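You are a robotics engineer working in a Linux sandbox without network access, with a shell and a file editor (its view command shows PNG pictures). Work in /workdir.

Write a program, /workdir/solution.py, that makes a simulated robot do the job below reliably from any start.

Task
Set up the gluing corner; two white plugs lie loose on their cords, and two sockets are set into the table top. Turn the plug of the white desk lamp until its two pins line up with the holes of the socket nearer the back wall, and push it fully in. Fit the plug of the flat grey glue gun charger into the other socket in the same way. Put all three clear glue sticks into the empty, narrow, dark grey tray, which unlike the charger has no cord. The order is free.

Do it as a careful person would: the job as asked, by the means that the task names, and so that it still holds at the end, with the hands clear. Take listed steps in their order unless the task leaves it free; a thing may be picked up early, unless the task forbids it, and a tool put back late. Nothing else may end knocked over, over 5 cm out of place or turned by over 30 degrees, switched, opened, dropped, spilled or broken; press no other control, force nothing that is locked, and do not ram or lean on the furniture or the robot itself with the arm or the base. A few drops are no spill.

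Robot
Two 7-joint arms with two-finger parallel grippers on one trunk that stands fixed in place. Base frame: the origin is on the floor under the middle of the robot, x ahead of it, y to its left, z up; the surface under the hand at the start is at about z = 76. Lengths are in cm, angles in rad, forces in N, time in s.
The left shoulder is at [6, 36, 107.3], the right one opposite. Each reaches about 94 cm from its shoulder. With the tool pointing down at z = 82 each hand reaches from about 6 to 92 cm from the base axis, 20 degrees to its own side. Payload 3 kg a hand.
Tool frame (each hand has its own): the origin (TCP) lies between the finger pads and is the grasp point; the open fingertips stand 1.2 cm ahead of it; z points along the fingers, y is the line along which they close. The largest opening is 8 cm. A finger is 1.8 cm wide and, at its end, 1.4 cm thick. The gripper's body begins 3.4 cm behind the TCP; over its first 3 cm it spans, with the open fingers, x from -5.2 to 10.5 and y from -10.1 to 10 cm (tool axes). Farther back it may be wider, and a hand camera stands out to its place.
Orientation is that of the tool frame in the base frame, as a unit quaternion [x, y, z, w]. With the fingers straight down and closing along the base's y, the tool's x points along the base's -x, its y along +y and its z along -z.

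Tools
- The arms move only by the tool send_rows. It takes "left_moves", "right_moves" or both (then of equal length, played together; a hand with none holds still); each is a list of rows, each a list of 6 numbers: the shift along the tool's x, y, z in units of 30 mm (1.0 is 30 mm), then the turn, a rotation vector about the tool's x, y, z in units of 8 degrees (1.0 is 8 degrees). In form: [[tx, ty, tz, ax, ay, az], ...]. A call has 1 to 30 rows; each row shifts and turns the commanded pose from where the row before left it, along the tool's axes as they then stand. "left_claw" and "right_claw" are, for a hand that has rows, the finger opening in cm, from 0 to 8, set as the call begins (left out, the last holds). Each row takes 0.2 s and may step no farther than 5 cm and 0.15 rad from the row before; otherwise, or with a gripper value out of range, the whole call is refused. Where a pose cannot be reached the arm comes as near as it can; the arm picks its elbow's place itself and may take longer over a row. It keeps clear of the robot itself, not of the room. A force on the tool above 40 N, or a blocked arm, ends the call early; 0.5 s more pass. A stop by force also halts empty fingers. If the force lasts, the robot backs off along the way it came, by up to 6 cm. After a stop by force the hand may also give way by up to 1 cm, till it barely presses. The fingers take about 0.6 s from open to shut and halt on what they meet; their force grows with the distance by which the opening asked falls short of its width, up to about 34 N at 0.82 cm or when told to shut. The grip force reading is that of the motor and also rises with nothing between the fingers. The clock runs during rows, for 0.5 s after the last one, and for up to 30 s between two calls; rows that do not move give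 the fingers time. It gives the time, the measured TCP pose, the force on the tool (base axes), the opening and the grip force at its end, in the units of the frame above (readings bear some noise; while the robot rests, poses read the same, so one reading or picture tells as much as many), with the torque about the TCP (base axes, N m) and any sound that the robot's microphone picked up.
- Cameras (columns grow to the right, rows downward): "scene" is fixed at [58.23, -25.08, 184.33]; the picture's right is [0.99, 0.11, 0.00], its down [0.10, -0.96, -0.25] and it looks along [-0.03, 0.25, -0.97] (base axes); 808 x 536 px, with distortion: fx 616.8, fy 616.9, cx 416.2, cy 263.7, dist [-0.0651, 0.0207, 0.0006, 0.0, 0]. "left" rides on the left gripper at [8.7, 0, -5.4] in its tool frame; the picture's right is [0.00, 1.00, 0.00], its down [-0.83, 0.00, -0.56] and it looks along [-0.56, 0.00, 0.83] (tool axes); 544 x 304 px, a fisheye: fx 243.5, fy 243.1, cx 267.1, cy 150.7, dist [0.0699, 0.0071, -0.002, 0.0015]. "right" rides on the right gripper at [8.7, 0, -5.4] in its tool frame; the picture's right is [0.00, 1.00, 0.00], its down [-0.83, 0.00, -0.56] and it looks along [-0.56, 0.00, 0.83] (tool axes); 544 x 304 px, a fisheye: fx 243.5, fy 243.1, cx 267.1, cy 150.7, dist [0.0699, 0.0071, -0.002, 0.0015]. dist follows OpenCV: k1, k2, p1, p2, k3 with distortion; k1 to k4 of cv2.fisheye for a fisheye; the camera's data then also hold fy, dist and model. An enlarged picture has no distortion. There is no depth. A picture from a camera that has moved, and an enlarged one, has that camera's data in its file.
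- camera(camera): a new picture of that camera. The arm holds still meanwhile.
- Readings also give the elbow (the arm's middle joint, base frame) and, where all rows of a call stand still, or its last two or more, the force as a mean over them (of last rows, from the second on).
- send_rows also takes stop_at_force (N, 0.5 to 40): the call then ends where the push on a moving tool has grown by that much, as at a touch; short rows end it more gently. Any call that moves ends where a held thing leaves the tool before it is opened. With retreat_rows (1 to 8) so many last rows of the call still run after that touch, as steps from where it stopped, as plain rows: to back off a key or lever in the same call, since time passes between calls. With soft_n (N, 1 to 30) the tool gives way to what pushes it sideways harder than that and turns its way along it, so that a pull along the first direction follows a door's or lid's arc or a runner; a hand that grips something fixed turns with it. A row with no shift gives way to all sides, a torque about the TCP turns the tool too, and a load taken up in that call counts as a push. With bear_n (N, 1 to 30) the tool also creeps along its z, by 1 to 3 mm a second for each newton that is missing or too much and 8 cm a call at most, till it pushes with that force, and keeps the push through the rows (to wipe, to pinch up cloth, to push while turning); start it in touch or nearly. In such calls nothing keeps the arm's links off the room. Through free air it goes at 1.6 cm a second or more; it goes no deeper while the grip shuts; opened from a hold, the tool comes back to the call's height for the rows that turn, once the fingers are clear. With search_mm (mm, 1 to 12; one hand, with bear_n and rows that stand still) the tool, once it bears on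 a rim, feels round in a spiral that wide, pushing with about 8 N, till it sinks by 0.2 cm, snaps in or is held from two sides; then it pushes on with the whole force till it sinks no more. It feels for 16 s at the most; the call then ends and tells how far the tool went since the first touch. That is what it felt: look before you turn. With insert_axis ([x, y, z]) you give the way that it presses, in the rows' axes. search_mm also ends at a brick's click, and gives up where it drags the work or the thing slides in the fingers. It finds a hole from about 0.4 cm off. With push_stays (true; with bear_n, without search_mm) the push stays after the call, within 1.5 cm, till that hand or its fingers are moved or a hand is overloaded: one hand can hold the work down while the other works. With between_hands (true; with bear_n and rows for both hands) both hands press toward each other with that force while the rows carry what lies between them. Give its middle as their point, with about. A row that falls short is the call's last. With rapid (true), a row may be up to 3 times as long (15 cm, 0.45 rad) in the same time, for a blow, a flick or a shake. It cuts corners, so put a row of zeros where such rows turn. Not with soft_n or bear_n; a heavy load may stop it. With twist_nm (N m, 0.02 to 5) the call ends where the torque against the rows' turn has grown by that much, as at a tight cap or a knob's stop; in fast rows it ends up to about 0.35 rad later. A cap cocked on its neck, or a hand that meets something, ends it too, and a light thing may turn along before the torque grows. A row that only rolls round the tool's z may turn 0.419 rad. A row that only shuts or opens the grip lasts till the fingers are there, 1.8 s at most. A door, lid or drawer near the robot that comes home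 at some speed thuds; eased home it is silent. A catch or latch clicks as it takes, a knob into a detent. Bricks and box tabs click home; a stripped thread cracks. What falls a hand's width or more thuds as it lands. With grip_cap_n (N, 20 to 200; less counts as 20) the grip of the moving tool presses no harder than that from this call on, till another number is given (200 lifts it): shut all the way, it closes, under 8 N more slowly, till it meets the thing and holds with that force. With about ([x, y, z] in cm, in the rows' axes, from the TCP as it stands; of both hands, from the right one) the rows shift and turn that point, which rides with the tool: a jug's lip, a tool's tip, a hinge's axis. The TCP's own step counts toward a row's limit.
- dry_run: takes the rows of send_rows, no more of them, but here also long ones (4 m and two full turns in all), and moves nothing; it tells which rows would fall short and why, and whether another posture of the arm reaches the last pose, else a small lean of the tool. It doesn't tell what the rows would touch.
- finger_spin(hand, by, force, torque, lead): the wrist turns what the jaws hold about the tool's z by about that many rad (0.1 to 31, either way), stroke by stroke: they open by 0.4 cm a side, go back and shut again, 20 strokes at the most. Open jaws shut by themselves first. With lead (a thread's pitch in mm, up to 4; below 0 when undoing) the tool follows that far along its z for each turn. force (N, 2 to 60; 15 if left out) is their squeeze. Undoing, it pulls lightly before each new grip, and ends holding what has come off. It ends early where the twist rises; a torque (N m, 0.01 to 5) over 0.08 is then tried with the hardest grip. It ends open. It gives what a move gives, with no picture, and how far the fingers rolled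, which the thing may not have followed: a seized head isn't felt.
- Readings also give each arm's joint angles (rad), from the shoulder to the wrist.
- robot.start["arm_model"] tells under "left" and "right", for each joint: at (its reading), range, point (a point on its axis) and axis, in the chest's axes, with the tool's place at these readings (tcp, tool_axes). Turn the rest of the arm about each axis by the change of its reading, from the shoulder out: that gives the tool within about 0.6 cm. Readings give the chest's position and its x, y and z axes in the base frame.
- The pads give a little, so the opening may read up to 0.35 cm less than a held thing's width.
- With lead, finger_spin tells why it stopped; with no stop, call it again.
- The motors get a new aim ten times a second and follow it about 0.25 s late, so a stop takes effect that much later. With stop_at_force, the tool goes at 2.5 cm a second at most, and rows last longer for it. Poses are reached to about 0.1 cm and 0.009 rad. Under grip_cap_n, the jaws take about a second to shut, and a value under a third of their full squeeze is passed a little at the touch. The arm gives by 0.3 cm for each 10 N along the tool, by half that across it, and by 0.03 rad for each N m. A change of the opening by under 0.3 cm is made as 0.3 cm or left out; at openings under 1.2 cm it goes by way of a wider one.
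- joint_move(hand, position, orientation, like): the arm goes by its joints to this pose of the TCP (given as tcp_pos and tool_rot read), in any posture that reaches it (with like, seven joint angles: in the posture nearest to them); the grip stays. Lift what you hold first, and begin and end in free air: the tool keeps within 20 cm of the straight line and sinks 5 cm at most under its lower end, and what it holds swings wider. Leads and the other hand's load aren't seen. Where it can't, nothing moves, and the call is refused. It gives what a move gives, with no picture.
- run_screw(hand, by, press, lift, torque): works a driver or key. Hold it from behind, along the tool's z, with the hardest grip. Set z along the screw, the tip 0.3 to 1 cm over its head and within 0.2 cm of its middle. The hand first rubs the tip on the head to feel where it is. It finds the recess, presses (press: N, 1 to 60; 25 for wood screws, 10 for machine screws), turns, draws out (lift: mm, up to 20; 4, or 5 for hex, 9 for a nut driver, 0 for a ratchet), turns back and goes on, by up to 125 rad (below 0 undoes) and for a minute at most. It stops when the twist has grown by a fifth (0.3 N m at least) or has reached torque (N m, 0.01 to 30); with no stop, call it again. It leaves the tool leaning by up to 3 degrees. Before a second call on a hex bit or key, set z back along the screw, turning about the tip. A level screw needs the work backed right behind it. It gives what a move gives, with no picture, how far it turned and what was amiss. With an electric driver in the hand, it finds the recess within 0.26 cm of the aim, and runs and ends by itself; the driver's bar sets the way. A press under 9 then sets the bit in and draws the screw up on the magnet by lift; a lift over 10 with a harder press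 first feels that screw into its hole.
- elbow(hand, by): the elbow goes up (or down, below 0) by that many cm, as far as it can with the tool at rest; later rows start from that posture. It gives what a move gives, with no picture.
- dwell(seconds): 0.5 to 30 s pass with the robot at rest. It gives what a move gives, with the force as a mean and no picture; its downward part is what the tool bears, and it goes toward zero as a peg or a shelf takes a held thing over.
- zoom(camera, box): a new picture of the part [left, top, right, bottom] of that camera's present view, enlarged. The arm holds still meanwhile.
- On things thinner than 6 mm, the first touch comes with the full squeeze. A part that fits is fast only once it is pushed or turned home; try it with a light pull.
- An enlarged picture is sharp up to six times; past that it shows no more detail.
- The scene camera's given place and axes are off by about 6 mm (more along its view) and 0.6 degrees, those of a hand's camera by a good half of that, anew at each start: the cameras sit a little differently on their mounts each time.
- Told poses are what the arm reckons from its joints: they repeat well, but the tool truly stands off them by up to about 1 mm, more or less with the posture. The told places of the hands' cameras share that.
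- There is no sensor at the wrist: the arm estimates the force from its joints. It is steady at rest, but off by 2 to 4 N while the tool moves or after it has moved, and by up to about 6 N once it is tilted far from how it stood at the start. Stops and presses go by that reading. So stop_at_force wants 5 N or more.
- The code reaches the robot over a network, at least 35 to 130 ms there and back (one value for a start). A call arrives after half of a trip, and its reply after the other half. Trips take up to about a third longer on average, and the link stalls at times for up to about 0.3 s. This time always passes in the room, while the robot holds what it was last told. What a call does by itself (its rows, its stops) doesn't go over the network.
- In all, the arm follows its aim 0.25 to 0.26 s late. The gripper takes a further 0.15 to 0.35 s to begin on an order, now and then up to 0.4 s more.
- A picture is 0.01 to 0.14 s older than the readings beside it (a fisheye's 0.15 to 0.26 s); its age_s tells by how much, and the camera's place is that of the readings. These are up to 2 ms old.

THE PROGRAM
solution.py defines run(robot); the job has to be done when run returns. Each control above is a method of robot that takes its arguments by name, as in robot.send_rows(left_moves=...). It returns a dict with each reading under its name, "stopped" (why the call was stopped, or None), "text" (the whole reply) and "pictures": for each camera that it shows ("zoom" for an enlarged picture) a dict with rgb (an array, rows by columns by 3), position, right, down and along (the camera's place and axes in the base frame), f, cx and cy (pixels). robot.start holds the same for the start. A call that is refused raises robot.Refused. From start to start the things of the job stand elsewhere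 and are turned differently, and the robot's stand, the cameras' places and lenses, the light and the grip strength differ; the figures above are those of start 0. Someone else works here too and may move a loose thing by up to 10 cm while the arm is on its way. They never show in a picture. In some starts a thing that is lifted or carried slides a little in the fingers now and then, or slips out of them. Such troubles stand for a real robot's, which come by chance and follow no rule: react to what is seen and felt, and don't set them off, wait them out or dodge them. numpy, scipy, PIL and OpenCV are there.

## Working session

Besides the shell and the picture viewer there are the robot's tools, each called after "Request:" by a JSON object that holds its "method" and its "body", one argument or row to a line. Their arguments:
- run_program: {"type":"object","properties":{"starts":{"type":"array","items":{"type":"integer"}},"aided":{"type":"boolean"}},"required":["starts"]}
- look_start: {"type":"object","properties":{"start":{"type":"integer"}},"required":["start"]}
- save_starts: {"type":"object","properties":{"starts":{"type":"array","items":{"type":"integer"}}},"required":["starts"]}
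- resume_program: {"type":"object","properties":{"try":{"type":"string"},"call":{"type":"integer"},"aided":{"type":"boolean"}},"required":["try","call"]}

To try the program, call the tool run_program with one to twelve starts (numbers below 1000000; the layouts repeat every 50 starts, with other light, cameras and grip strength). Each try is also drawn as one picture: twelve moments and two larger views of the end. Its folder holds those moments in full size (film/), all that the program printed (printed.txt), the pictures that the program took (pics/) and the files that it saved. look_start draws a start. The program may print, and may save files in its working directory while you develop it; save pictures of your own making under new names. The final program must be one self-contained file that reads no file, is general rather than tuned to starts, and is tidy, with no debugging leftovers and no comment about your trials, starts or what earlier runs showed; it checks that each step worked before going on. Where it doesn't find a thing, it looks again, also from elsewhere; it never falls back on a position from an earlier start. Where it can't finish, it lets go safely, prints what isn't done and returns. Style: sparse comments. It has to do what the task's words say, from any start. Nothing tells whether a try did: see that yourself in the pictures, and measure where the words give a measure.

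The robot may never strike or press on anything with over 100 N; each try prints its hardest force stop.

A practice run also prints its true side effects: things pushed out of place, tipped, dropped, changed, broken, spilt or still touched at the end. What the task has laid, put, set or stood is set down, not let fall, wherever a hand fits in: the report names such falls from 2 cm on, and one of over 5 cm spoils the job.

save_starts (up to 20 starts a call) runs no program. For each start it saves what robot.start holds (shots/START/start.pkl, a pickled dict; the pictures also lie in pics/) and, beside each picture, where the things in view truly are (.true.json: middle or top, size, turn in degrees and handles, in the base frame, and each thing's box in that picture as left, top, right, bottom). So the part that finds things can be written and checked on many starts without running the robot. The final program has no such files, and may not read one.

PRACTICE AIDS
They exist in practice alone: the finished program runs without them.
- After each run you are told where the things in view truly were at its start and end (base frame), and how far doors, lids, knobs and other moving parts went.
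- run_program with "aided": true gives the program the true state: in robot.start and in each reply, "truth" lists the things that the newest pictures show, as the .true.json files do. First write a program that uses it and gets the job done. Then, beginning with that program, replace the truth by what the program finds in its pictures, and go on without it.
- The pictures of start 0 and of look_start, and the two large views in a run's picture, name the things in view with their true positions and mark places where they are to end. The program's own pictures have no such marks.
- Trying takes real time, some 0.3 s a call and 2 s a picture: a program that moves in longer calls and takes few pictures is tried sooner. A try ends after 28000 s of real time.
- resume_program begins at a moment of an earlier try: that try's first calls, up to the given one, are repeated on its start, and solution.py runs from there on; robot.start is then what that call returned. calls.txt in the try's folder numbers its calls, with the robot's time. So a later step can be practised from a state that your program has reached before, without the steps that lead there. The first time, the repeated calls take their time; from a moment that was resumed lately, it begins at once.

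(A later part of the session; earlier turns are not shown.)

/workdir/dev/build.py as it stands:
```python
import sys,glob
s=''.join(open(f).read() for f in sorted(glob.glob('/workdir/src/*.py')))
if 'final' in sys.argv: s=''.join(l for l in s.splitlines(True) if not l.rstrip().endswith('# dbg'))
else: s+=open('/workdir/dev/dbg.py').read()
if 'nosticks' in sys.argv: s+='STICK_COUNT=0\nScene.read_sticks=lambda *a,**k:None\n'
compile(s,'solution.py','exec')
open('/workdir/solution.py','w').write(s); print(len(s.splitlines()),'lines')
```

Request:
{"method": "run_program", "body": {
  "starts": [700,701,702,703,704,705,706,707,708,709,710,711]
}}

```text
start 700: the program ran to its end; ended at 490 s after 262 calls; force stops 0; side effects: none; picture: runs/076_start700/film.png
truly, at the start (base frame, cm): glue gun charger plug middle [63.4, -22.7, 78.1], turned 162.0 degrees; socket middle [74.4, -19.5, 75.8], turned -92.0 degrees; craft lamp plug middle [73.6, 0.9, 77.8], turned -162.0 degrees; socket middle [93.9, -20.0, 75.8], turned -92.0 degrees; hot glue stick middle [43.5, 25.6, 76.3], turned -43.0 degrees; glue stick tray top [37.3, -0.1, 76.2], turned -163.0 degrees; hot glue stick middle [50.6, 6.0, 76.3], turned 138.0 degrees; hot glue stick middle [32.9, 17.2, 76.3], turned 34.0 degrees; lamp arm middle [86.4, 26.9, 117.2], turned to -60.0 degrees (shut -60.0, open 60.0); glue gun charger cord middle [65.2, -13.7, 77.2]; silicone glue mat middle [59.2, 23.5, 76.1], turned -89.0 degrees; glue gun charger middle [61.9, -1.2, 77.0], turned -92.0 degrees; glue gun switch middle [39.2, 49.0, 89.1], slid to 0.0 (shut 0.0, open 0.7); glue gun trigger middle [39.1, 47.1, 83.6], slid to -0.0 (shut 0.0, open 0.8); glue stick tray middle [37.3,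 -0.1, 76.9], turned -163.0 degrees; cordless glue gun middle [39.1, 45.2, 82.4], turned -92.0 degrees
truly, at the end (base frame, cm): glue gun charger plug middle [74.4, -19.5, 77.2], turned -92.0 degrees; socket middle [74.4, -19.5, 75.8], turned -92.0 degrees; craft lamp plug middle [93.9, -20.0, 77.2], turned -91.0 degrees; socket middle [93.9, -20.0, 75.8], turned -92.0 degrees; hot glue stick middle [37.9, -2.6, 76.6], turned 17.0 degrees; glue stick tray top [37.4, -0.4, 76.2], turned -163.0 degrees; hot glue stick middle [37.2, -0.6, 76.6], turned -162.0 degrees; hot glue stick middle [36.6, 1.7, 76.6], turned 17.0 degrees; glue gun switch middle [39.2, 49.0, 89.1], slid to 0.0 (shut 0.0, open 0.7); glue gun trigger middle [39.1, 47.1, 83.6], slid to -0.0 (shut 0.0, open 0.8); cordless glue gun middle [39.1, 45.2, 82.4], turned -92.0 degrees; polishing cloth middle [71.1, -55.6, 88.3], its own corners [[58.6, -42.2, 88.3], [57.6, -67.1, 88.3], [82.8, -68.4, 88.3], [83.8, -43.5, 88.4]], 100% lying open; jewelled butterfly candle holder middle [61.3, 58.2, 77.8], turned 152.0 degrees; large rhinestone sheet middle [60.2, 67.9, 76.0], turned -74.0 degrees; silicone glue mat middle [59.2, 23.5, 76.1], turned -89.0 degrees; tweezers middle [56.6, 75.9, 76.5], turned 5.0 degrees
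truly, parts that move: lamp arm turns from -60 (shut) to 60 (open) degrees: -60 at the start, -60 to -60 on the way, -60 at the end; glue gun switch slides from 0 (shut) to 7 (open) mm: 0 at the start, 0 to 0 on the way, 0 at the end; glue gun trigger slides from 0 (shut) to 8 (open) mm: -0 at the start, -0 to -0 on the way, -0 at the end; spray paint button slides from 0 (shut) to 2 (open) mm: -0 at the start, -0 to -0 on the way, -0 at the end; lamp key slides from 0 (shut) to 2 (open) mm: -0 at the start, -0 to -0 on the way, -0 at the end
Setback (lamp): the plug stands on its cord

start 701: the program ran to its end; ended at 722 s after 282 calls; force stops 0; side effects: none; picture: runs/076_start701/film.png
truly, at the start (base frame, cm): glue gun charger plug middle [60.4, -2.7, 78.1], turned -10.0 degrees; socket middle [79.6, -22.7, 75.8], turned -131.0 degrees; craft lamp plug middle [95.3, -23.3, 78.1], turned -178.0 degrees; socket middle [94.3, -35.6, 75.8], turned -131.0 degrees; hot glue stick middle [81.7, 26.8, 76.3], turned 104.0 degrees; glue stick tray top [68.2, 33.5, 76.2], turned -127.0 degrees; hot glue stick middle [55.3, -4.5, 76.3], turned 150.0 degrees; hot glue stick middle [58.1, 24.2, 76.3], turned -74.0 degrees; polishing cloth middle [54.0, -48.3, 88.3], its own corners [[53.0, -30.0, 88.3], [36.3, -48.5, 88.3], [54.8, -65.7, 88.3], [71.5, -47.2, 88.4]], 100% lying open; spray paint button middle [78.0, -51.9, 104.4], slid to -0.0 (shut 0.0, open 0.2); glue stick tray middle [68.2, 33.5, 76.9], turned -127.0 degrees; spray bottle trigger middle [70.4, -59.0, 110.5], turned to -0.0 degrees (shut 0.0, open 20.0); silver spray paint middle [78.0, -51.9, 95.8], turned -131.0 degrees; spray bottle middle [68.0, -61.7, 101.5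], turned -131.0 degrees; glue gun charger cord middle [66.7, -7.5, 77.1]
truly, at the end (base frame, cm): glue gun charger plug middle [79.7, -22.7, 77.2], turned 49.0 degrees; socket middle [79.6, -22.7, 75.8], turned -131.0 degrees; craft lamp plug middle [89.4, -31.2, 78.7], turned 58.0 degrees; socket middle [94.3, -35.6, 75.8], turned -131.0 degrees; hot glue stick middle [68.4, 33.1, 76.5], turned 56.0 degrees; glue stick tray top [68.3, 33.5, 76.2], turned -127.0 degrees; hot glue stick middle [68.1, 33.4, 77.1], turned -125.0 degrees; hot glue stick middle [67.9, 34.0, 76.5], turned -126.0 degrees; glue gun charger cord middle [87.0, -20.0, 77.1]; glue gun charger middle [94.3, -6.9, 77.0], turned -132.0 degrees; craft lamp cord middle [95.5, -26.2, 78.6]; glue stick tray middle [68.3, 33.5, 76.9], turned -127.0 degrees
truly, parts that move: spray paint button slides from 0 (shut) to 2 (open) mm: -0 at the start, -0 to -0 on the way, -0 at the end; spray bottle trigger turns from 0 (shut) to 20 (open) degrees: -0 at the start, -0 to -0 on the way, -0 at the end; lamp key slides from 0 (shut) to 2 (open) mm: -0 at the start, -0 to -0 on the way, -0 at the end; top craft chest drawer slides from 0 (shut) to 343 (open) mm: 0 at the start, 0 to 0 on the way, 0 at the end; glue gun trigger slides from 0 (shut) to 8 (open) mm: -0 at the start, -0 to -0 on the way, -0 at the end; third left findings cabinet drawer slides from 0 (shut) to 125 (open) mm: 0 at the start, 0 to 0 on the way, 0 at the end; bottom left findings cabinet drawer slides from 0 (shut) to 125 (open) mm: 0 at the start, 0 to 0 on the way, 0 at the end; glue gun switch slides from 0 (shut) to 7 (open) mm: 0 at the start, 0 to 0 on the way, 0 at the end
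Setback (lamp): the thing slipped out
Setback (charger): the thing slipped out
Setback (lamp): the thing cannot be carried there in this grasp
Setback (lamp): the plug is not where it was
Setback (lamp): the plug is not where it was
Setback (lamp): the plug is not where it was
Setback (lamp): the plug is not where it was
Not done: the lamp's plug is not in its socket

start 702: the program ran to its end; ended at 434 s after 218 calls; force stops 0; side effects: none; picture: runs/076_start702/film.png
truly, at the start (base frame, cm): glue gun charger plug middle [79.3, -26.6, 78.1], turned 95.0 degrees; socket middle [71.6, -22.1, 75.8], turned -97.0 degrees; craft lamp plug middle [92.2, -16.7, 78.1], turned -158.0 degrees; socket middle [90.9, -24.3, 75.8], turned -97.0 degrees; hot glue stick middle [29.6, 26.9, 76.3], turned 158.0 degrees; glue stick tray top [38.2, 4.5, 76.2], turned 117.0 degrees; hot glue stick middle [29.0, -8.4, 76.3], turned -57.0 degrees; hot glue stick middle [25.9, 5.3, 76.3], turned 130.0 degrees; polishing cloth middle [65.0, -57.7, 88.3], its own corners [[53.8, -43.2, 88.3], [50.5, -67.9, 88.3], [75.5, -71.6, 88.3], [78.8, -46.9, 88.4]], 100% lying open; silicone glue mat middle [60.3, 22.1, 76.1], turned -94.0 degrees; spray paint button middle [86.8, -47.0, 104.4], slid to -0.0 (shut 0.0, open 0.2); silver spray paint middle [86.8, -47.0, 95.8], turned -97.0 degrees; glue stick tray middle [38.2, 4.5, 76.9], turned 117.0 degrees; spray bottle trigger middle [84.6, -57.2, 110.5], turned to -0.0 degrees (shut 0.0, open 20.0); spray bottle middle [84.1, -60.8, 101.5], turned -97.0 degrees; lamp arm middle [87.8, 23.0, 117.2], turned to -60.0 degrees (shut -60.0, open 60.0)
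truly, at the end (base frame, cm): glue gun charger plug middle [71.6, -22.1, 77.2], turned 83.0 degrees; socket middle [71.6, -22.1, 75.8], turned -97.0 degrees; craft lamp plug middle [90.9, -24.4, 77.2], turned -97.0 degrees; socket middle [90.9, -24.3, 75.8], turned -97.0 degrees; hot glue stick middle [38.8, 4.8, 76.6], turned 118.0 degrees; glue stick tray top [38.2, 4.6, 76.2], turned 117.0 degrees; hot glue stick middle [37.7, 4.5, 76.6], turned -62.0 degrees; hot glue stick middle [39.8, 5.7, 76.6], turned 118.0 degrees; glue gun trigger middle [42.5, 47.5, 83.6], slid to -0.0 (shut 0.0, open 0.8); cordless glue gun middle [42.3, 45.6, 82.4], turned -97.0 degrees; polishing cloth middle [65.0, -57.7, 88.3], its own corners [[53.8, -43.2, 88.3], [50.5, -67.9, 88.3], [75.5, -71.6, 88.3], [78.8, -46.9, 88.4]], 100% lying open; jewelled butterfly candle holder middle [65.6, 56.5, 77.8], turned 147.0 degrees; four-stone rhinestone strip middle [61.7, 64.7, 76.1], turned 99.0 degrees; four-stone rhinestone strip middle [62.3, 65.0, 76.1], turned 101.0 degrees; four-stone rhinestone strip middle [62.8, 65.1, 76.1], turned 99.0 degrees; large rhinestone sheet middle [65.4, 66.3, 76.0], turned -79.0 degrees
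truly, parts that move: spray paint button slides from 0 (shut) to 2 (open) mm: -0 at the start, -0 to -0 on the way, -0 at the end; spray bottle trigger turns from 0 (shut) to 20 (open) degrees: -0 at the start, -0 to -0 on the way, -0 at the end; lamp arm turns from -60 (shut) to 60 (open) degrees: -60 at the start, -60 to -60 on the way, -60 at the end; lamp key slides from 0 (shut) to 2 (open) mm: -0 at the start, -0 to -0 on the way, -0 at the end; glue gun trigger slides from 0 (shut) to 8 (open) mm: -0 at the start, -0 to -0 on the way, -0 at the end; glue gun switch slides from 0 (shut) to 7 (open) mm: 0 at the start, 0 to 0 on the way, 0 at the end
Setback (sticks): the glue stick is not where it was
Setback (lamp): the plug is not where it was

start 703: the program ran to its end; ended at 232 s after 133 calls; force stops 0; side effects: none; picture: runs/076_start703/film.png
truly, at the start (base frame, cm): glue gun charger plug middle [66.4, -6.9, 78.1], turned 128.0 degrees; socket middle [68.7, -32.6, 75.8], turned -137.0 degrees; craft lamp plug middle [78.1, -16.7, 78.1], turned 52.0 degrees; socket middle [82.1, -46.8, 75.8], turned -137.0 degrees; hot glue stick middle [72.2, 40.5, 76.3], turned 71.0 degrees; glue stick tray top [59.8, 6.8, 76.2], turned -80.0 degrees; hot glue stick middle [39.4, -5.5, 76.3], turned 43.0 degrees; hot glue stick middle [64.2, 19.5, 76.3], turned 16.0 degrees; glue gun charger middle [72.6, -24.9, 77.6], turned 100.0 degrees; polishing cloth middle [40.8, -55.7, 88.3], its own corners [[41.5, -37.4, 88.3], [23.1, -54.2, 88.3], [39.9, -73.1, 88.3], [58.3, -56.3, 88.4]], 100% lying open; glue stick tray middle [59.8, 6.8, 76.9], turned -80.0 degrees; spray paint button middle [64.3, -61.5, 104.4], slid to -0.0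 (shut 0.0, open 0.2); silver spray paint middle [64.3, -61.5, 95.8], turned -137.0 degrees; glue gun charger cord middle [71.1, -9.9, 76.9]; glue gun switch middle [92.5, 40.7, 89.1], slid to 0.0 (shut 0.0, open 0.7); glue gun trigger middle [91.1, 39.3, 83.6], slid to -0.0 (shut 0.0, open 0.8)
truly, at the end (base frame, cm): glue gun charger plug middle [68.7, -32.6, 77.2], turned -137.0 degrees; socket middle [68.7, -32.6, 75.8], turned -137.0 degrees; craft lamp plug middle [82.1, -46.8, 77.2], turned 43.0 degrees; socket middle [82.1, -46.8, 75.8], turned -137.0 degrees; hot glue stick middle [60.3, 4.0, 77.5], turned 101.0 degrees; glue stick tray top [59.7, 6.8, 76.2], turned -80.0 degrees; hot glue stick middle [57.5, 6.5, 76.6], turned 100.0 degrees; hot glue stick middle [60.8, 7.2, 76.6], turned -80.0 degrees; polishing cloth middle [40.8, -55.7, 88.3], its own corners [[41.5, -37.4, 88.3], [23.1, -54.2, 88.3], [39.9, -73.1, 88.3], [58.3, -56.3, 88.4]], 100% lying open; spray bottle middle [53.4, -70.4, 101.5], turned -137.0 degrees; spray paint button middle [64.3, -61.5, 104.4], slid to -0.0 (shut 0.0, open 0.2); silver spray paint middle [64.3, -61.5, 95.8], turned -137.0 degrees; acrylic ice crystal middle [40.0, -83.2, 104.5], turned -173.0 degrees; thread spool middle [40.2, -83.2, 98.6], turned 23.0 degrees; second left findings cabinet drawer middle [42.1, -85.3, 105.5], slid to 0.0 (shut 0.0, open 12.5); acrylic ice crystal middle [42.6, -85.7, 104.5], turned 162.0 degrees
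truly, parts that move: spray paint button slides from 0 (shut) to 2 (open) mm: -0 at the start, -0 to -0 on the way, -0 at the end; glue gun switch slides from 0 (shut) to 7 (open) mm: 0 at the start, 0 to 0 on the way, 0 at the end; glue gun trigger slides from 0 (shut) to 8 (open) mm: -0 at the start, -0 to -0 on the way, -0 at the end; top craft chest drawer slides from 0 (shut) to 343 (open) mm: 0 at the start, 0 to 0 on the way, 0 at the end; lamp key slides from 0 (shut) to 2 (open) mm: -0 at the start, -0 to -0 on the way, -0 at the end; second left findings cabinet drawer slides from 0 (shut) to 125 (open) mm: 0 at the start, 0 to 0 on the way, 0 at the end

start 704: the program ran to its end; ended at 263 s after 146 calls; force stops 0; side effects: none; picture: runs/076_start704/film.png
truly, at the start (base frame, cm): glue gun charger plug middle [81.9, -12.8, 78.1], turned -110.0 degrees; socket middle [76.1, -26.1, 75.8], turned -89.0 degrees; craft lamp plug middle [87.2, -23.1, 78.1], turned 35.0 degrees; socket middle [95.6, -26.0, 75.8], turned -89.0 degrees; hot glue stick middle [37.3, -2.8, 76.3], turned -83.0 degrees; glue stick tray top [32.1, 11.8, 76.2], turned 172.0 degrees; hot glue stick middle [42.6, -19.2, 76.3], turned 109.0 degrees; hot glue stick middle [30.3, -4.3, 76.3], turned -104.0 degrees; silicone glue mat middle [59.3, 16.3, 76.1], turned -87.0 degrees; lamp arm middle [86.4, 20.6, 117.2], turned to -60.0 degrees (shut -60.0, open 60.0); glue gun charger middle [57.5, -12.4, 77.0], turned -16.0 degrees; plain butterfly candle holder middle [88.6, 19.0, 81.4], turned -97.0 degrees; polishing cloth middle [74.1, -62.3, 88.3], its own corners [[61.1, -49.4, 88.3], [61.0, -74.3, 88.3], [86.2, -74.8, 88.3], [86.4, -49.8,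 88.4]], 100% lying open; cordless glue gun middle [38.4, 37.3, 82.4], turned -89.0 degrees; glue gun charger cord middle [71.5, -11.4, 77.0]; short candle glass middle [83.4, 38.4, 79.2], turned -89.0 degrees
truly, at the end (base frame, cm): glue gun charger plug middle [76.1, -26.2, 77.2], turned -89.0 degrees; socket middle [76.1, -26.1, 75.8], turned -89.0 degrees; craft lamp plug middle [95.6, -25.9, 77.2], turned 91.0 degrees; socket middle [95.6, -26.0, 75.8], turned -89.0 degrees; hot glue stick middle [32.0, 11.9, 76.5], turned -8.0 degrees; glue stick tray top [32.1, 11.8, 76.2], turned 171.0 degrees; hot glue stick middle [32.3, 12.8, 76.6], turned 171.0 degrees; hot glue stick middle [31.7, 10.7, 76.6], turned 171.0 degrees; cordless glue gun middle [38.4, 37.3, 82.4], turned -89.0 degrees; three-stone rhinestone strip middle [52.8, 55.9, 76.1], turned -143.0 degrees; jewelled butterfly candle holder middle [60.2, 51.0, 77.8], turned 155.0 degrees; four-stone rhinestone strip middle [55.9, 56.7, 76.1], turned 106.0 degrees; four-stone rhinestone strip middle [55.3, 58.7, 76.1], turned 106.0 degrees; four-stone rhinestone strip middle [55.8, 59.0, 76.1], turned 108.0 degrees; three-stone rhinestone strip middle [54.7, 60.5, 76.1], turned 113.0 degrees; four-stone rhinestone strip middle [56.4, 59.2, 76.1], turned 106.0 degrees
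truly, parts that move: lamp arm turns from -60 (shut) to 60 (open) degrees: -60 at the start, -60 to -60 on the way, -60 at the end; spray paint button slides from 0 (shut) to 2 (open) mm: -0 at the start, -0 to -0 on the way, -0 at the end; lamp key slides from 0 (shut) to 2 (open) mm: -0 at the start, -0 to -0 on the way, -0 at the end; glue gun switch slides from 0 (shut) to 7 (open) mm: 0 at the start, 0 to 0 on the way, 0 at the end; glue gun trigger slides from 0 (shut) to 8 (open) mm: -0 at the start, -0 to -0 on the way, -0 at the end

start 705: the program ran to its end; ended at 1033 s after 507 calls; force stops 1, the hardest at 48 N; side effects: none; picture: runs/076_start705/film.png
truly, at the start (base frame, cm): glue gun charger plug middle [67.6, 2.4, 78.1], turned 169.0 degrees; socket middle [74.8, -17.0, 75.8], turned -87.0 degrees; craft lamp plug middle [85.9, -12.5, 78.0], turned -101.0 degrees; socket middle [94.2, -15.9, 75.8], turned -87.0 degrees; hot glue stick middle [42.0, 3.2, 76.3], turned 132.0 degrees; glue stick tray top [29.7, 18.9, 76.2], turned 108.0 degrees; hot glue stick middle [27.6, -10.4, 76.3], turned -132.0 degrees; hot glue stick middle [41.2, 20.8, 76.3], turned -51.0 degrees; lamp arm middle [83.1, 30.2, 117.2], turned to -60.0 degrees (shut -60.0, open 60.0); silicone glue mat middle [56.1, 24.7, 76.1], turned -84.0 degrees; polishing cloth middle [74.4, -53.2, 88.3], its own corners [[60.9, -40.8, 88.3], [61.9, -65.8, 88.3], [87.1, -65.1, 88.3], [86.1, -40.2, 88.4]], 100% lying open; plain butterfly candle holder middle [85.3, 28.7, 81.4], turned -95.0 degrees; glue gun charger cord middle [73.3, 3.8, 77.1]; lamp key middle [85.1, 8.6, 78.0], slid to -0.0 (shut 0.0, open 0.2); spray paint button middle [94.0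, -38.9, 104.4], slid to -0.0 (shut 0.0, open 0.2); craft lamp middle [89.9, 8.9, 95.9], turned -87.0 degrees
truly, at the end (base frame, cm): glue gun charger plug middle [74.8, -17.0, 77.2], turned -87.0 degrees; socket middle [74.8, -17.0, 75.8], turned -87.0 degrees; craft lamp plug middle [94.3, -15.9, 77.7], turned -87.0 degrees; socket middle [94.2, -15.9, 75.8], turned -87.0 degrees; hot glue stick middle [29.5, 18.9, 76.5], turned 109.0 degrees; glue stick tray top [29.5, 18.9, 76.2], turned 108.0 degrees; hot glue stick middle [30.7, 19.3, 76.6], turned -73.0 degrees; hot glue stick middle [27.6, 17.8, 76.6], turned -71.0 degrees; cordless glue gun middle [34.4, 44.7, 82.4], turned -87.0 degrees; jewelled butterfly candle holder middle [55.5, 59.4, 77.8], turned 157.0 degrees; three-stone rhinestone strip middle [47.9, 63.9, 76.1], turned -141.0 degrees; four-stone rhinestone strip middle [50.9, 64.9, 76.1], turned 109.0 degrees; four-stone rhinestone strip middle [51.4, 65.2, 76.1], turned 107.0 degrees; four-stone rhinestone strip middle [51.9, 65.4, 76.1], turned 106.0 degrees; four-stone rhinestone strip middle [50.3, 66.9, 76.1], turned 109.0 degrees; four-stone rhinestone strip middle [50.8, 67.2, 76.1], turned 111.0 degrees
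truly, parts that move: lamp arm turns from -60 (shut) to 60 (open) degrees: -60 at the start, -60 to -60 on the way, -60 at the end; lamp key slides from 0 (shut) to 2 (open) mm: -0 at the start, -0 to -0 on the way, -0 at the end; spray paint button slides from 0 (shut) to 2 (open) mm: -0 at the start, -0 to -0 on the way, -0 at the end
Setback (lamp): the cord cannot be reached
Setback (lamp): the thing was held back
Setback (lamp): the thing slipped out
Setback (lamp): the cord cannot be reached
Setback (lamp): the plug stands on its cord
Setback (lamp): the plug stands on its cord
Setback (lamp): the plug stands on its cord
Not done: the lamp's plug is not in its socket

start 706: the program ran to its end; ended at 271 s after 154 calls; force stops 0; side effects: none; picture: runs/076_start706/film.png
truly, at the start (base frame, cm): glue gun charger plug middle [79.1, -17.3, 78.1], turned 24.0 degrees; socket middle [75.4, -27.5, 75.8], turned -130.0 degrees; craft lamp plug middle [86.3, -32.2, 77.8], turned 140.0 degrees; socket middle [90.3, -40.0, 75.8], turned -130.0 degrees; hot glue stick middle [65.7, 36.4, 76.3], turned -117.0 degrees; glue stick tray top [61.9, 8.4, 76.2], turned -120.0 degrees; hot glue stick middle [65.8, -3.7, 76.3], turned -127.0 degrees; hot glue stick middle [52.7, 19.0, 76.3], turned 93.0 degrees; polishing cloth middle [50.3, -53.6, 88.3], its own corners [[48.9, -35.4, 88.3], [32.5, -54.2, 88.3], [51.4, -71.0, 88.3], [67.8, -52.1, 88.4]], 100% lying open; glue stick tray middle [61.9, 8.4, 76.9], turned -120.0 degrees; silver spray paint middle [74.3, -56.6, 95.8], turned -130.0 degrees; glue gun charger cord middle [85.1, -25.6, 78.4]; spray bottle middle [64.5, -66.7, 101.5], turned -130.0 degrees; craft lamp cord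 middle [91.0, -29.9, 77.2]
truly, at the end (base frame, cm): glue gun charger plug middle [75.4, -27.4, 77.2], turned -130.0 degrees; socket middle [75.4, -27.5, 75.8], turned -130.0 degrees; craft lamp plug middle [90.3, -40.0, 77.2], turned -130.0 degrees; socket middle [90.3, -40.0, 75.8], turned -130.0 degrees; hot glue stick middle [64.3, 6.8, 76.6], turned -119.0 degrees; glue stick tray top [62.5, 8.1, 76.2], turned -119.0 degrees; hot glue stick middle [62.5, 8.3, 76.6], turned -121.0 degrees; hot glue stick middle [61.6, 8.4, 76.5], turned 59.0 degrees; polishing cloth middle [50.3, -53.6, 88.3], its own corners [[48.9, -35.4, 88.3], [32.5, -54.2, 88.3], [51.4, -71.0, 88.3], [67.8, -52.1, 88.4]], 100% lying open; spray bottle middle [64.5, -66.7, 101.5], turned -130.0 degrees; silver spray paint middle [74.3, -56.6, 95.8], turned -130.0 degrees
truly, parts that move: lamp key slides from 0 (shut) to 2 (open) mm: -0 at the start, -0 to -0 on the way, -0 at the end; top craft chest drawer slides from 0 (shut) to 343 (open) mm: 0 at the start, 0 to 0 on the way, 0 at the end; glue gun trigger slides from 0 (shut) to 8 (open) mm: -0 at the start, -0 to -0 on the way, -0 at the end

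start 707: the program ran to its end; ended at 305 s after 177 calls; force stops 1, the hardest at 40 N; side effects: none; picture: runs/076_start707/film.png
truly, at the start (base frame, cm): glue gun charger plug middle [89.1, -8.9, 78.1], turned 3.0 degrees; socket middle [75.8, -25.6, 75.8], turned -128.0 degrees; craft lamp plug middle [85.0, -32.3, 78.1], turned 161.0 degrees; socket middle [91.2, -37.7, 75.8], turned -128.0 degrees; hot glue stick middle [68.8, 32.7, 76.3], turned 148.0 degrees; glue stick tray top [65.0, 11.1, 76.2], turned 34.0 degrees; hot glue stick middle [52.6, 15.1, 76.3], turned -68.0 degrees; hot glue stick middle [61.0, 28.4, 76.3], turned -51.0 degrees; polishing cloth middle [51.6, -52.6, 88.3], its own corners [[49.7, -34.4, 88.3], [33.9, -53.7, 88.3], [53.3, -69.9, 88.3], [69.1, -50.5, 88.4]], 100% lying open; glue stick tray middle [65.0, 11.1, 76.9], turned 34.0 degrees; spray paint button middle [75.8, -54.8, 104.4], slid to -0.0 (shut 0.0, open 0.2); silver spray paint middle [75.8, -54.8, 95.8], turned -128.0 degrees; spray bottle middle [66.3, -65.2, 101.5], turned -128.0 degrees; silicone glue mat middle [89.3, 18.0, 76.1], turned -126.0 degrees; glue gun charger cord middle [89.0, -19.0, 77.4]
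truly, at the end (base frame, cm): glue gun charger plug middle [75.8, -25.6, 77.2], turned -128.0 degrees; socket middle [75.8, -25.6, 75.8], turned -128.0 degrees; craft lamp plug middle [91.2, -37.7, 77.2], turned -128.0 degrees; socket middle [91.2, -37.7, 75.8], turned -128.0 degrees; hot glue stick middle [65.1, 11.4, 76.5], turned -145.0 degrees; glue stick tray top [64.9, 11.2, 76.2], turned 34.0 degrees; hot glue stick middle [65.9, 9.1, 76.6], turned -146.0 degrees; hot glue stick middle [64.6, 12.4, 76.6], turned 34.0 degrees; polishing cloth middle [51.6, -52.6, 88.3], its own corners [[49.7, -34.4, 88.3], [33.9, -53.7, 88.3], [53.3, -69.9, 88.3], [69.1, -50.5, 88.4]], 100% lying open; spray paint button middle [75.8, -54.8, 104.4], slid to -0.0 (shut 0.0, open 0.2); spray bottle middle [66.3, -65.2, 101.5], turned -128.0 degrees; silver spray paint middle [75.8, -54.8, 95.8], turned -128.0 degrees
truly, parts that move: spray paint button slides from 0 (shut) to 2 (open) mm: -0 at the start, -0 to -0 on the way, -0 at the end; top craft chest drawer slides from 0 (shut) to 343 (open) mm: 0 at the start, 0 to 0 on the way, 0 at the end; lamp key slides from 0 (shut) to 2 (open) mm: -0 at the start, -0 to -0 on the way, -0 at the end

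start 708: the program ran to its end; ended at 326 s after 167 calls; force stops 0; side effects: none; picture: runs/076_start708/film.png
truly, at the start (base frame, cm): glue gun charger plug middle [69.8, -36.8, 78.1], turned 133.0 degrees; socket middle [73.4, -32.0, 75.8], turned -130.0 degrees; craft lamp plug middle [95.3, -40.3, 78.1], turned -136.0 degrees; socket middle [88.3, -44.5, 75.8], turned -130.0 degrees; hot glue stick middle [63.5, 26.9, 76.3], turned -8.0 degrees; glue stick tray top [61.8, 7.3, 76.2], turned -53.0 degrees; hot glue stick middle [66.0, -5.4, 76.3], turned -51.0 degrees; hot glue stick middle [48.2, 19.0, 76.3], turned 51.0 degrees; glue stick tray middle [61.8, 7.3, 76.9], turned -53.0 degrees; polishing cloth middle [48.3, -58.1, 88.3], its own corners [[46.9, -39.9, 88.3], [30.6, -58.7, 88.3], [49.4, -75.5, 88.3], [65.8, -56.6, 88.4]], 100% lying open; spray paint button middle [72.4, -61.1, 104.4], slid to -0.0 (shut 0.0, open 0.2); silver spray paint middle [72.4, -61.1, 95.8], turned -130.0 degrees; glue gun charger cord middle [76.3, -30.4, 78.1]; spray bottle middle [62.6, -71.2, 101.5], turned -130.0 degrees
truly, at the end (base frame, cm): glue gun charger plug middle [73.4, -32.0, 77.2], turned -130.0 degrees; socket middle [73.4, -32.0, 75.8], turned -130.0 degrees; craft lamp plug middle [88.3, -44.5, 77.2], turned -130.0 degrees; socket middle [88.3, -44.5, 75.8], turned -130.0 degrees; hot glue stick middle [61.2, 6.7, 76.6], turned -52.0 degrees; glue stick tray top [61.9, 7.3, 76.2], turned -53.0 degrees; hot glue stick middle [61.9, 7.5, 76.6], turned -51.0 degrees; hot glue stick middle [62.9, 8.4, 76.6], turned 130.0 degrees; polishing cloth middle [48.3, -58.1, 88.3], its own corners [[46.9, -39.9, 88.3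], [30.6, -58.7, 88.3], [49.4, -75.5, 88.3], [65.8, -56.6, 88.4]], 100% lying open; glue gun charger cord middle [68.1, -26.4, 77.5]; spray paint button middle [72.4, -61.1, 104.4], slid to -0.0 (shut 0.0, open 0.2); silver spray paint middle [72.4, -61.1, 95.8], turned -130.0 degrees; spray bottle middle [62.6, -71.2, 101.5], turned -130.0 degrees
truly, parts that move: spray paint button slides from 0 (shut) to 2 (open) mm: -0 at the start, -0 to -0 on the way, -0 at the end; top craft chest drawer slides from 0 (shut) to 343 (open) mm: 0 at the start, 0 to 0 on the way, 0 at the end; lamp key slides from 0 (shut) to 2 (open) mm: -0 at the start, -0 to -0 on the way, -0 at the end
Setback (lamp): the plug is not squarely in the fingers

start 709: the program ran to its end; ended at 323 s after 155 calls; force stops 0; side effects: gun dock tipped; picture: runs/076_start709/film.png
truly, at the start (base frame, cm): glue gun charger plug middle [50.3, -7.0, 78.1], turned -146.0 degrees; socket middle [73.8, -31.9, 75.8], turned -129.0 degrees; craft lamp plug middle [96.1, -38.9, 78.1], turned 124.0 degrees; socket middle [88.9, -44.1, 75.8], turned -129.0 degrees; hot glue stick middle [69.6, 40.6, 76.3], turned -97.0 degrees; glue stick tray top [65.6, 5.6, 76.2], turned -51.0 degrees; hot glue stick middle [41.8, 6.8, 76.3], turned -132.0 degrees; hot glue stick middle [62.0, 23.2, 76.3], turned -5.0 degrees; glue stick tray middle [65.6, 5.6, 76.9], turned -51.0 degrees; glue gun charger middle [54.0, -21.0, 77.0], turned 107.0 degrees; polishing cloth middle [49.2, -58.6, 88.3], its own corners [[47.5, -40.3, 88.3], [31.5, -59.5, 88.3], [50.7, -75.9, 88.3], [66.7, -56.7, 88.4]], 100% lying open; silicone glue mat middle [87.8, 11.5, 76.1], turned -127.0 degrees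; glue gun charger cord middle [48.9, -7.4, 76.9]; glue gun trigger middle [86.2, 42.4, 83.6], slid to -0.0 (shut 0.0, open 0.8); spray paint button middle [73.3, -61.1, 104.4], slid to -0.0 (shut 0.0, open 0.2); cordless glue gun middle [85.0, 41.0, 82.4], turned -129.0 degrees
truly, at the end (base frame, cm): glue gun charger plug middle [73.7, -31.9, 77.2], turned 51.0 degrees; socket middle [73.8, -31.9, 75.8], turned -129.0 degrees; craft lamp plug middle [88.9, -44.1, 77.2], turned 51.0 degrees; socket middle [88.9, -44.1, 75.8], turned -129.0 degrees; hot glue stick middle [66.1, 5.0, 76.6], turned -50.0 degrees; glue stick tray top [65.7, 5.7, 76.2], turned -51.0 degrees; hot glue stick middle [66.5, 6.6, 76.6], turned -50.0 degrees; hot glue stick middle [64.6, 4.4, 76.6], turned -49.0 degrees; polishing cloth middle [49.2, -58.6, 88.3], its own corners [[47.5, -40.3, 88.3], [31.5, -59.5, 88.3], [50.7, -75.9, 88.3], [66.7, -56.7, 88.4]], 100% lying open; spray bottle trigger middle [66.0, -68.5, 110.5], turned to -0.0 degrees (shut 0.0, open 20.0); spray bottle middle [63.7, -71.4, 101.5], turned -129.0 degrees; spray paint button middle [73.3, -61.1, 104.4], slid to -0.0 (shut 0.0, open 0.2); silver spray paint middle [73.3, -61.1, 95.8], turned -129.0 degrees; thread spool middle [52.3, -85.9, 98.6], turned 31.0 degrees; top craft chest drawer middle [38.9, -74.5, 74.9], slid to 0.0 (shut 0.0, open 34.3); second left findings cabinet drawer middle [54.6, -87.7, 105.5], slid to 0.0 (shut 0.0, open 12.5)
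truly, parts that move: glue gun trigger slides from 0 (shut) to 8 (open) mm: -0 at the start, -0 to -0 on the way, -0 at the end; spray paint button slides from 0 (shut) to 2 (open) mm: -0 at the start, -0 to -0 on the way, -0 at the end; spray bottle trigger turns from 0 (shut) to 20 (open) degrees: -0 at the start, -0 to -0 on the way, -0 at the end; top craft chest drawer slides from 0 (shut) to 343 (open) mm: 0 at the start, 0 to 0 on the way, 0 at the end; second left findings cabinet drawer slides from 0 (shut) to 125 (open) mm: 0 at the start, 0 to 0 on the way, 0 at the end; lamp key slides from 0 (shut) to 2 (open) mm: -0 at the start, -0 to -0 on the way, -0 at the end; third left findings cabinet drawer slides from 0 (shut) to 125 (open) mm: 0 at the start, 0 to 0 on the way, 0 at the end
Setback (sticks): there is no clear way for the arm

start 710: the program ran to its end; ended at 278 s after 159 calls; force stops 0; side effects: none; picture: runs/076_start710/film.png
truly, at the start (base frame, cm): glue gun charger plug middle [47.0, -16.9, 78.1], turned 170.0 degrees; socket middle [76.5, -25.2, 75.8], turned -88.0 degrees; craft lamp plug middle [76.5, -0.7, 78.1], turned 33.0 degrees; socket middle [96.0, -24.6, 75.8], turned -88.0 degrees; hot glue stick middle [44.4, 22.9, 76.3], turned 52.0 degrees; glue stick tray top [26.1, -3.8, 76.2], turned -73.0 degrees; hot glue stick middle [57.0, -33.4, 76.3], turned 180.0 degrees; hot glue stick middle [41.7, -8.4, 76.3], turned 59.0 degrees; glue gun charger middle [58.9, -1.7, 77.0], turned -159.0 degrees; silicone glue mat middle [58.7, 16.7, 76.1], turned -86.0 degrees; glue gun charger cord middle [50.7, -9.9, 77.1]; glue stick tray middle [26.1, -3.8, 76.9], turned -73.0 degrees; cordless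 glue gun middle [37.3, 37.2, 82.4], turned -88.0 degrees; lamp arm middle [85.7, 21.8, 117.2], turned to -60.0 degrees (shut -60.0, open 60.0)
truly, at the end (base frame, cm): glue gun charger plug middle [76.5, -25.3, 77.2], turned -88.0 degrees; socket middle [76.5, -25.2, 75.8], turned -88.0 degrees; craft lamp plug middle [96.0, -24.6, 77.2], turned 92.0 degrees; socket middle [96.0, -24.6, 75.8], turned -88.0 degrees; hot glue stick middle [27.3, -3.4, 76.6], turned 104.0 degrees; glue stick tray top [26.9, -3.5, 76.2], turned -73.0 degrees; hot glue stick middle [25.1, 2.1, 78.0], turned 104.0 degrees; hot glue stick middle [25.2, -4.2, 76.6], turned 105.0 degrees; cordless glue gun middle [37.3, 37.2, 82.4], turned -88.0 degrees; three-stone rhinestone strip middle [51.2, 56.2, 76.1], turned -142.0 degrees; jewelled butterfly candle holder middle [58.7, 51.5, 77.8], turned 156.0 degrees; four-stone rhinestone strip middle [54.3, 57.1, 76.1], turned 108.0 degrees; four-stone rhinestone strip middle [53.6, 59.0, 76.1], turned 108.0 degrees; four-stone rhinestone strip middle [54.1, 59.4, 76.1], turned 109.0 degrees; four-stone rhinestone strip middle [54.7, 59.5, 76.1], turned 107.0 degrees; four-stone rhinestone strip middle [55.7, 60.0, 76.1], turned 104.0 degrees
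truly, parts that move: lamp arm turns from -60 (shut) to 60 (open) degrees: -60 at the start, -60 to -60 on the way, -60 at the end; spray paint button slides from 0 (shut) to 2 (open) mm: -0 at the start, -0 to -0 on the way, -0 at the end; lamp key slides from 0 (shut) to 2 (open) mm: -0 at the start, -0 to -0 on the way, -0 at the end; glue gun switch slides from 0 (shut) to 7 (open) mm: 0 at the start, 0 to 0 on the way, 0 at the end; glue gun trigger slides from 0 (shut) to 8 (open) mm: -0 at the start, -0 to -0 on the way, -0 at the end

start 711: the program ran to its end; ended at 410 s after 216 calls; force stops 0; side effects: none; picture: runs/076_start711/film.png
truly, at the start (base frame, cm): glue gun charger plug middle [88.6, -23.1, 78.1], turned 55.0 degrees; socket middle [75.1, -31.7, 75.8], turned -140.0 degrees; craft lamp plug middle [97.7, -38.5, 78.1], turned 105.0 degrees; socket middle [87.7, -46.6, 75.8], turned -140.0 degrees; hot glue stick middle [92.6, 29.8, 76.3], turned 141.0 degrees; glue stick tray top [77.4, 14.1, 76.2], turned 21.0 degrees; hot glue stick middle [66.1, 5.1, 76.3], turned -159.0 degrees; hot glue stick middle [74.8, 32.3, 76.3], turned -51.0 degrees; glue stick tray middle [77.4, 14.1, 76.9], turned 21.0 degrees; polishing cloth middle [46.0, -53.2, 88.3], its own corners [[47.7, -34.9, 88.3], [28.4, -50.7, 88.3], [44.1, -70.4, 88.3], [63.4, -54.7, 88.4]], 100% lying open; spray paint button middle [69.1, -60.3, 104.4], slid to -0.0 (shut 0.0, open 0.2); silver spray paint middle [69.1, -60.3, 95.8], turned -140.0 degrees
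truly, at the end (base frame, cm): glue gun charger plug middle [75.1, -31.7, 77.2], turned -140.0 degrees; socket middle [75.1, -31.7, 75.8], turned -140.0 degrees; craft lamp plug middle [87.7, -46.6, 77.2], turned 40.0 degrees; socket middle [87.7, -46.6, 75.8], turned -140.0 degrees; hot glue stick middle [76.5, 14.4, 76.5], turned -157.0 degrees; glue stick tray top [77.5, 13.8, 76.2], turned 21.0 degrees; hot glue stick middle [77.5, 13.8, 76.6], turned -157.0 degrees; hot glue stick middle [78.2, 11.9, 76.6], turned -157.0 degrees; polishing cloth middle [46.0, -53.2, 88.3], its own corners [[47.7, -34.9, 88.3], [28.4, -50.7, 88.3], [44.1, -70.4, 88.3], [63.4, -54.7, 88.4]], 100% lying open; spray bottle middle [57.7, -68.5, 101.5], turned -140.0 degrees; spray paint button middle [69.1, -60.3, 104.4], slid to -0.0 (shut 0.0, open 0.2); acrylic ice crystal middle [43.6, -80.6, 104.5], turned -176.0 degrees; silver spray paint middle [69.1, -60.3, 95.8], turned -140.0 degrees; thread spool middle [43.8, -80.6, 98.6], turned 20.0 degrees; second left findings cabinet drawer middle [45.6, -82.7, 105.5], slid to 0.0 (shut 0.0, open 12.5); acrylic ice crystal middle [46.1, -83.2, 104.5], turned 159.0 degrees
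truly, parts that move: spray paint button slides from 0 (shut) to 2 (open) mm: -0 at the start, -0 to -0 on the way, -0 at the end; top craft chest drawer slides from 0 (shut) to 343 (open) mm: 0 at the start, 0 to 0 on the way, 0 at the end; bottom left findings cabinet drawer slides from 0 (shut) to 125 (open) mm: 0 at the start, 0 to 0 on the way, 0 at the end; glue gun trigger slides from 0 (shut) to 8 (open) mm: -0 at the start, -0 to -0 on the way, -0 at the end; glue gun switch slides from 0 (shut) to 7 (open) mm: 0 at the start, 0 to 0 on the way, 0 at the end; lamp key slides from 0 (shut) to 2 (open) mm: -0 at the start, -0 to -0 on the way, -0 at the end; second left findings cabinet drawer slides from 0 (shut) to 125 (open) mm: 0 at the start, 0 to 0 on the way, 0 at the end
Setback (lamp): the fingers hold the plug too near its edge
```

```bash
cd /workdir && python3 dev/build.py
```

```text
2762 lines
```

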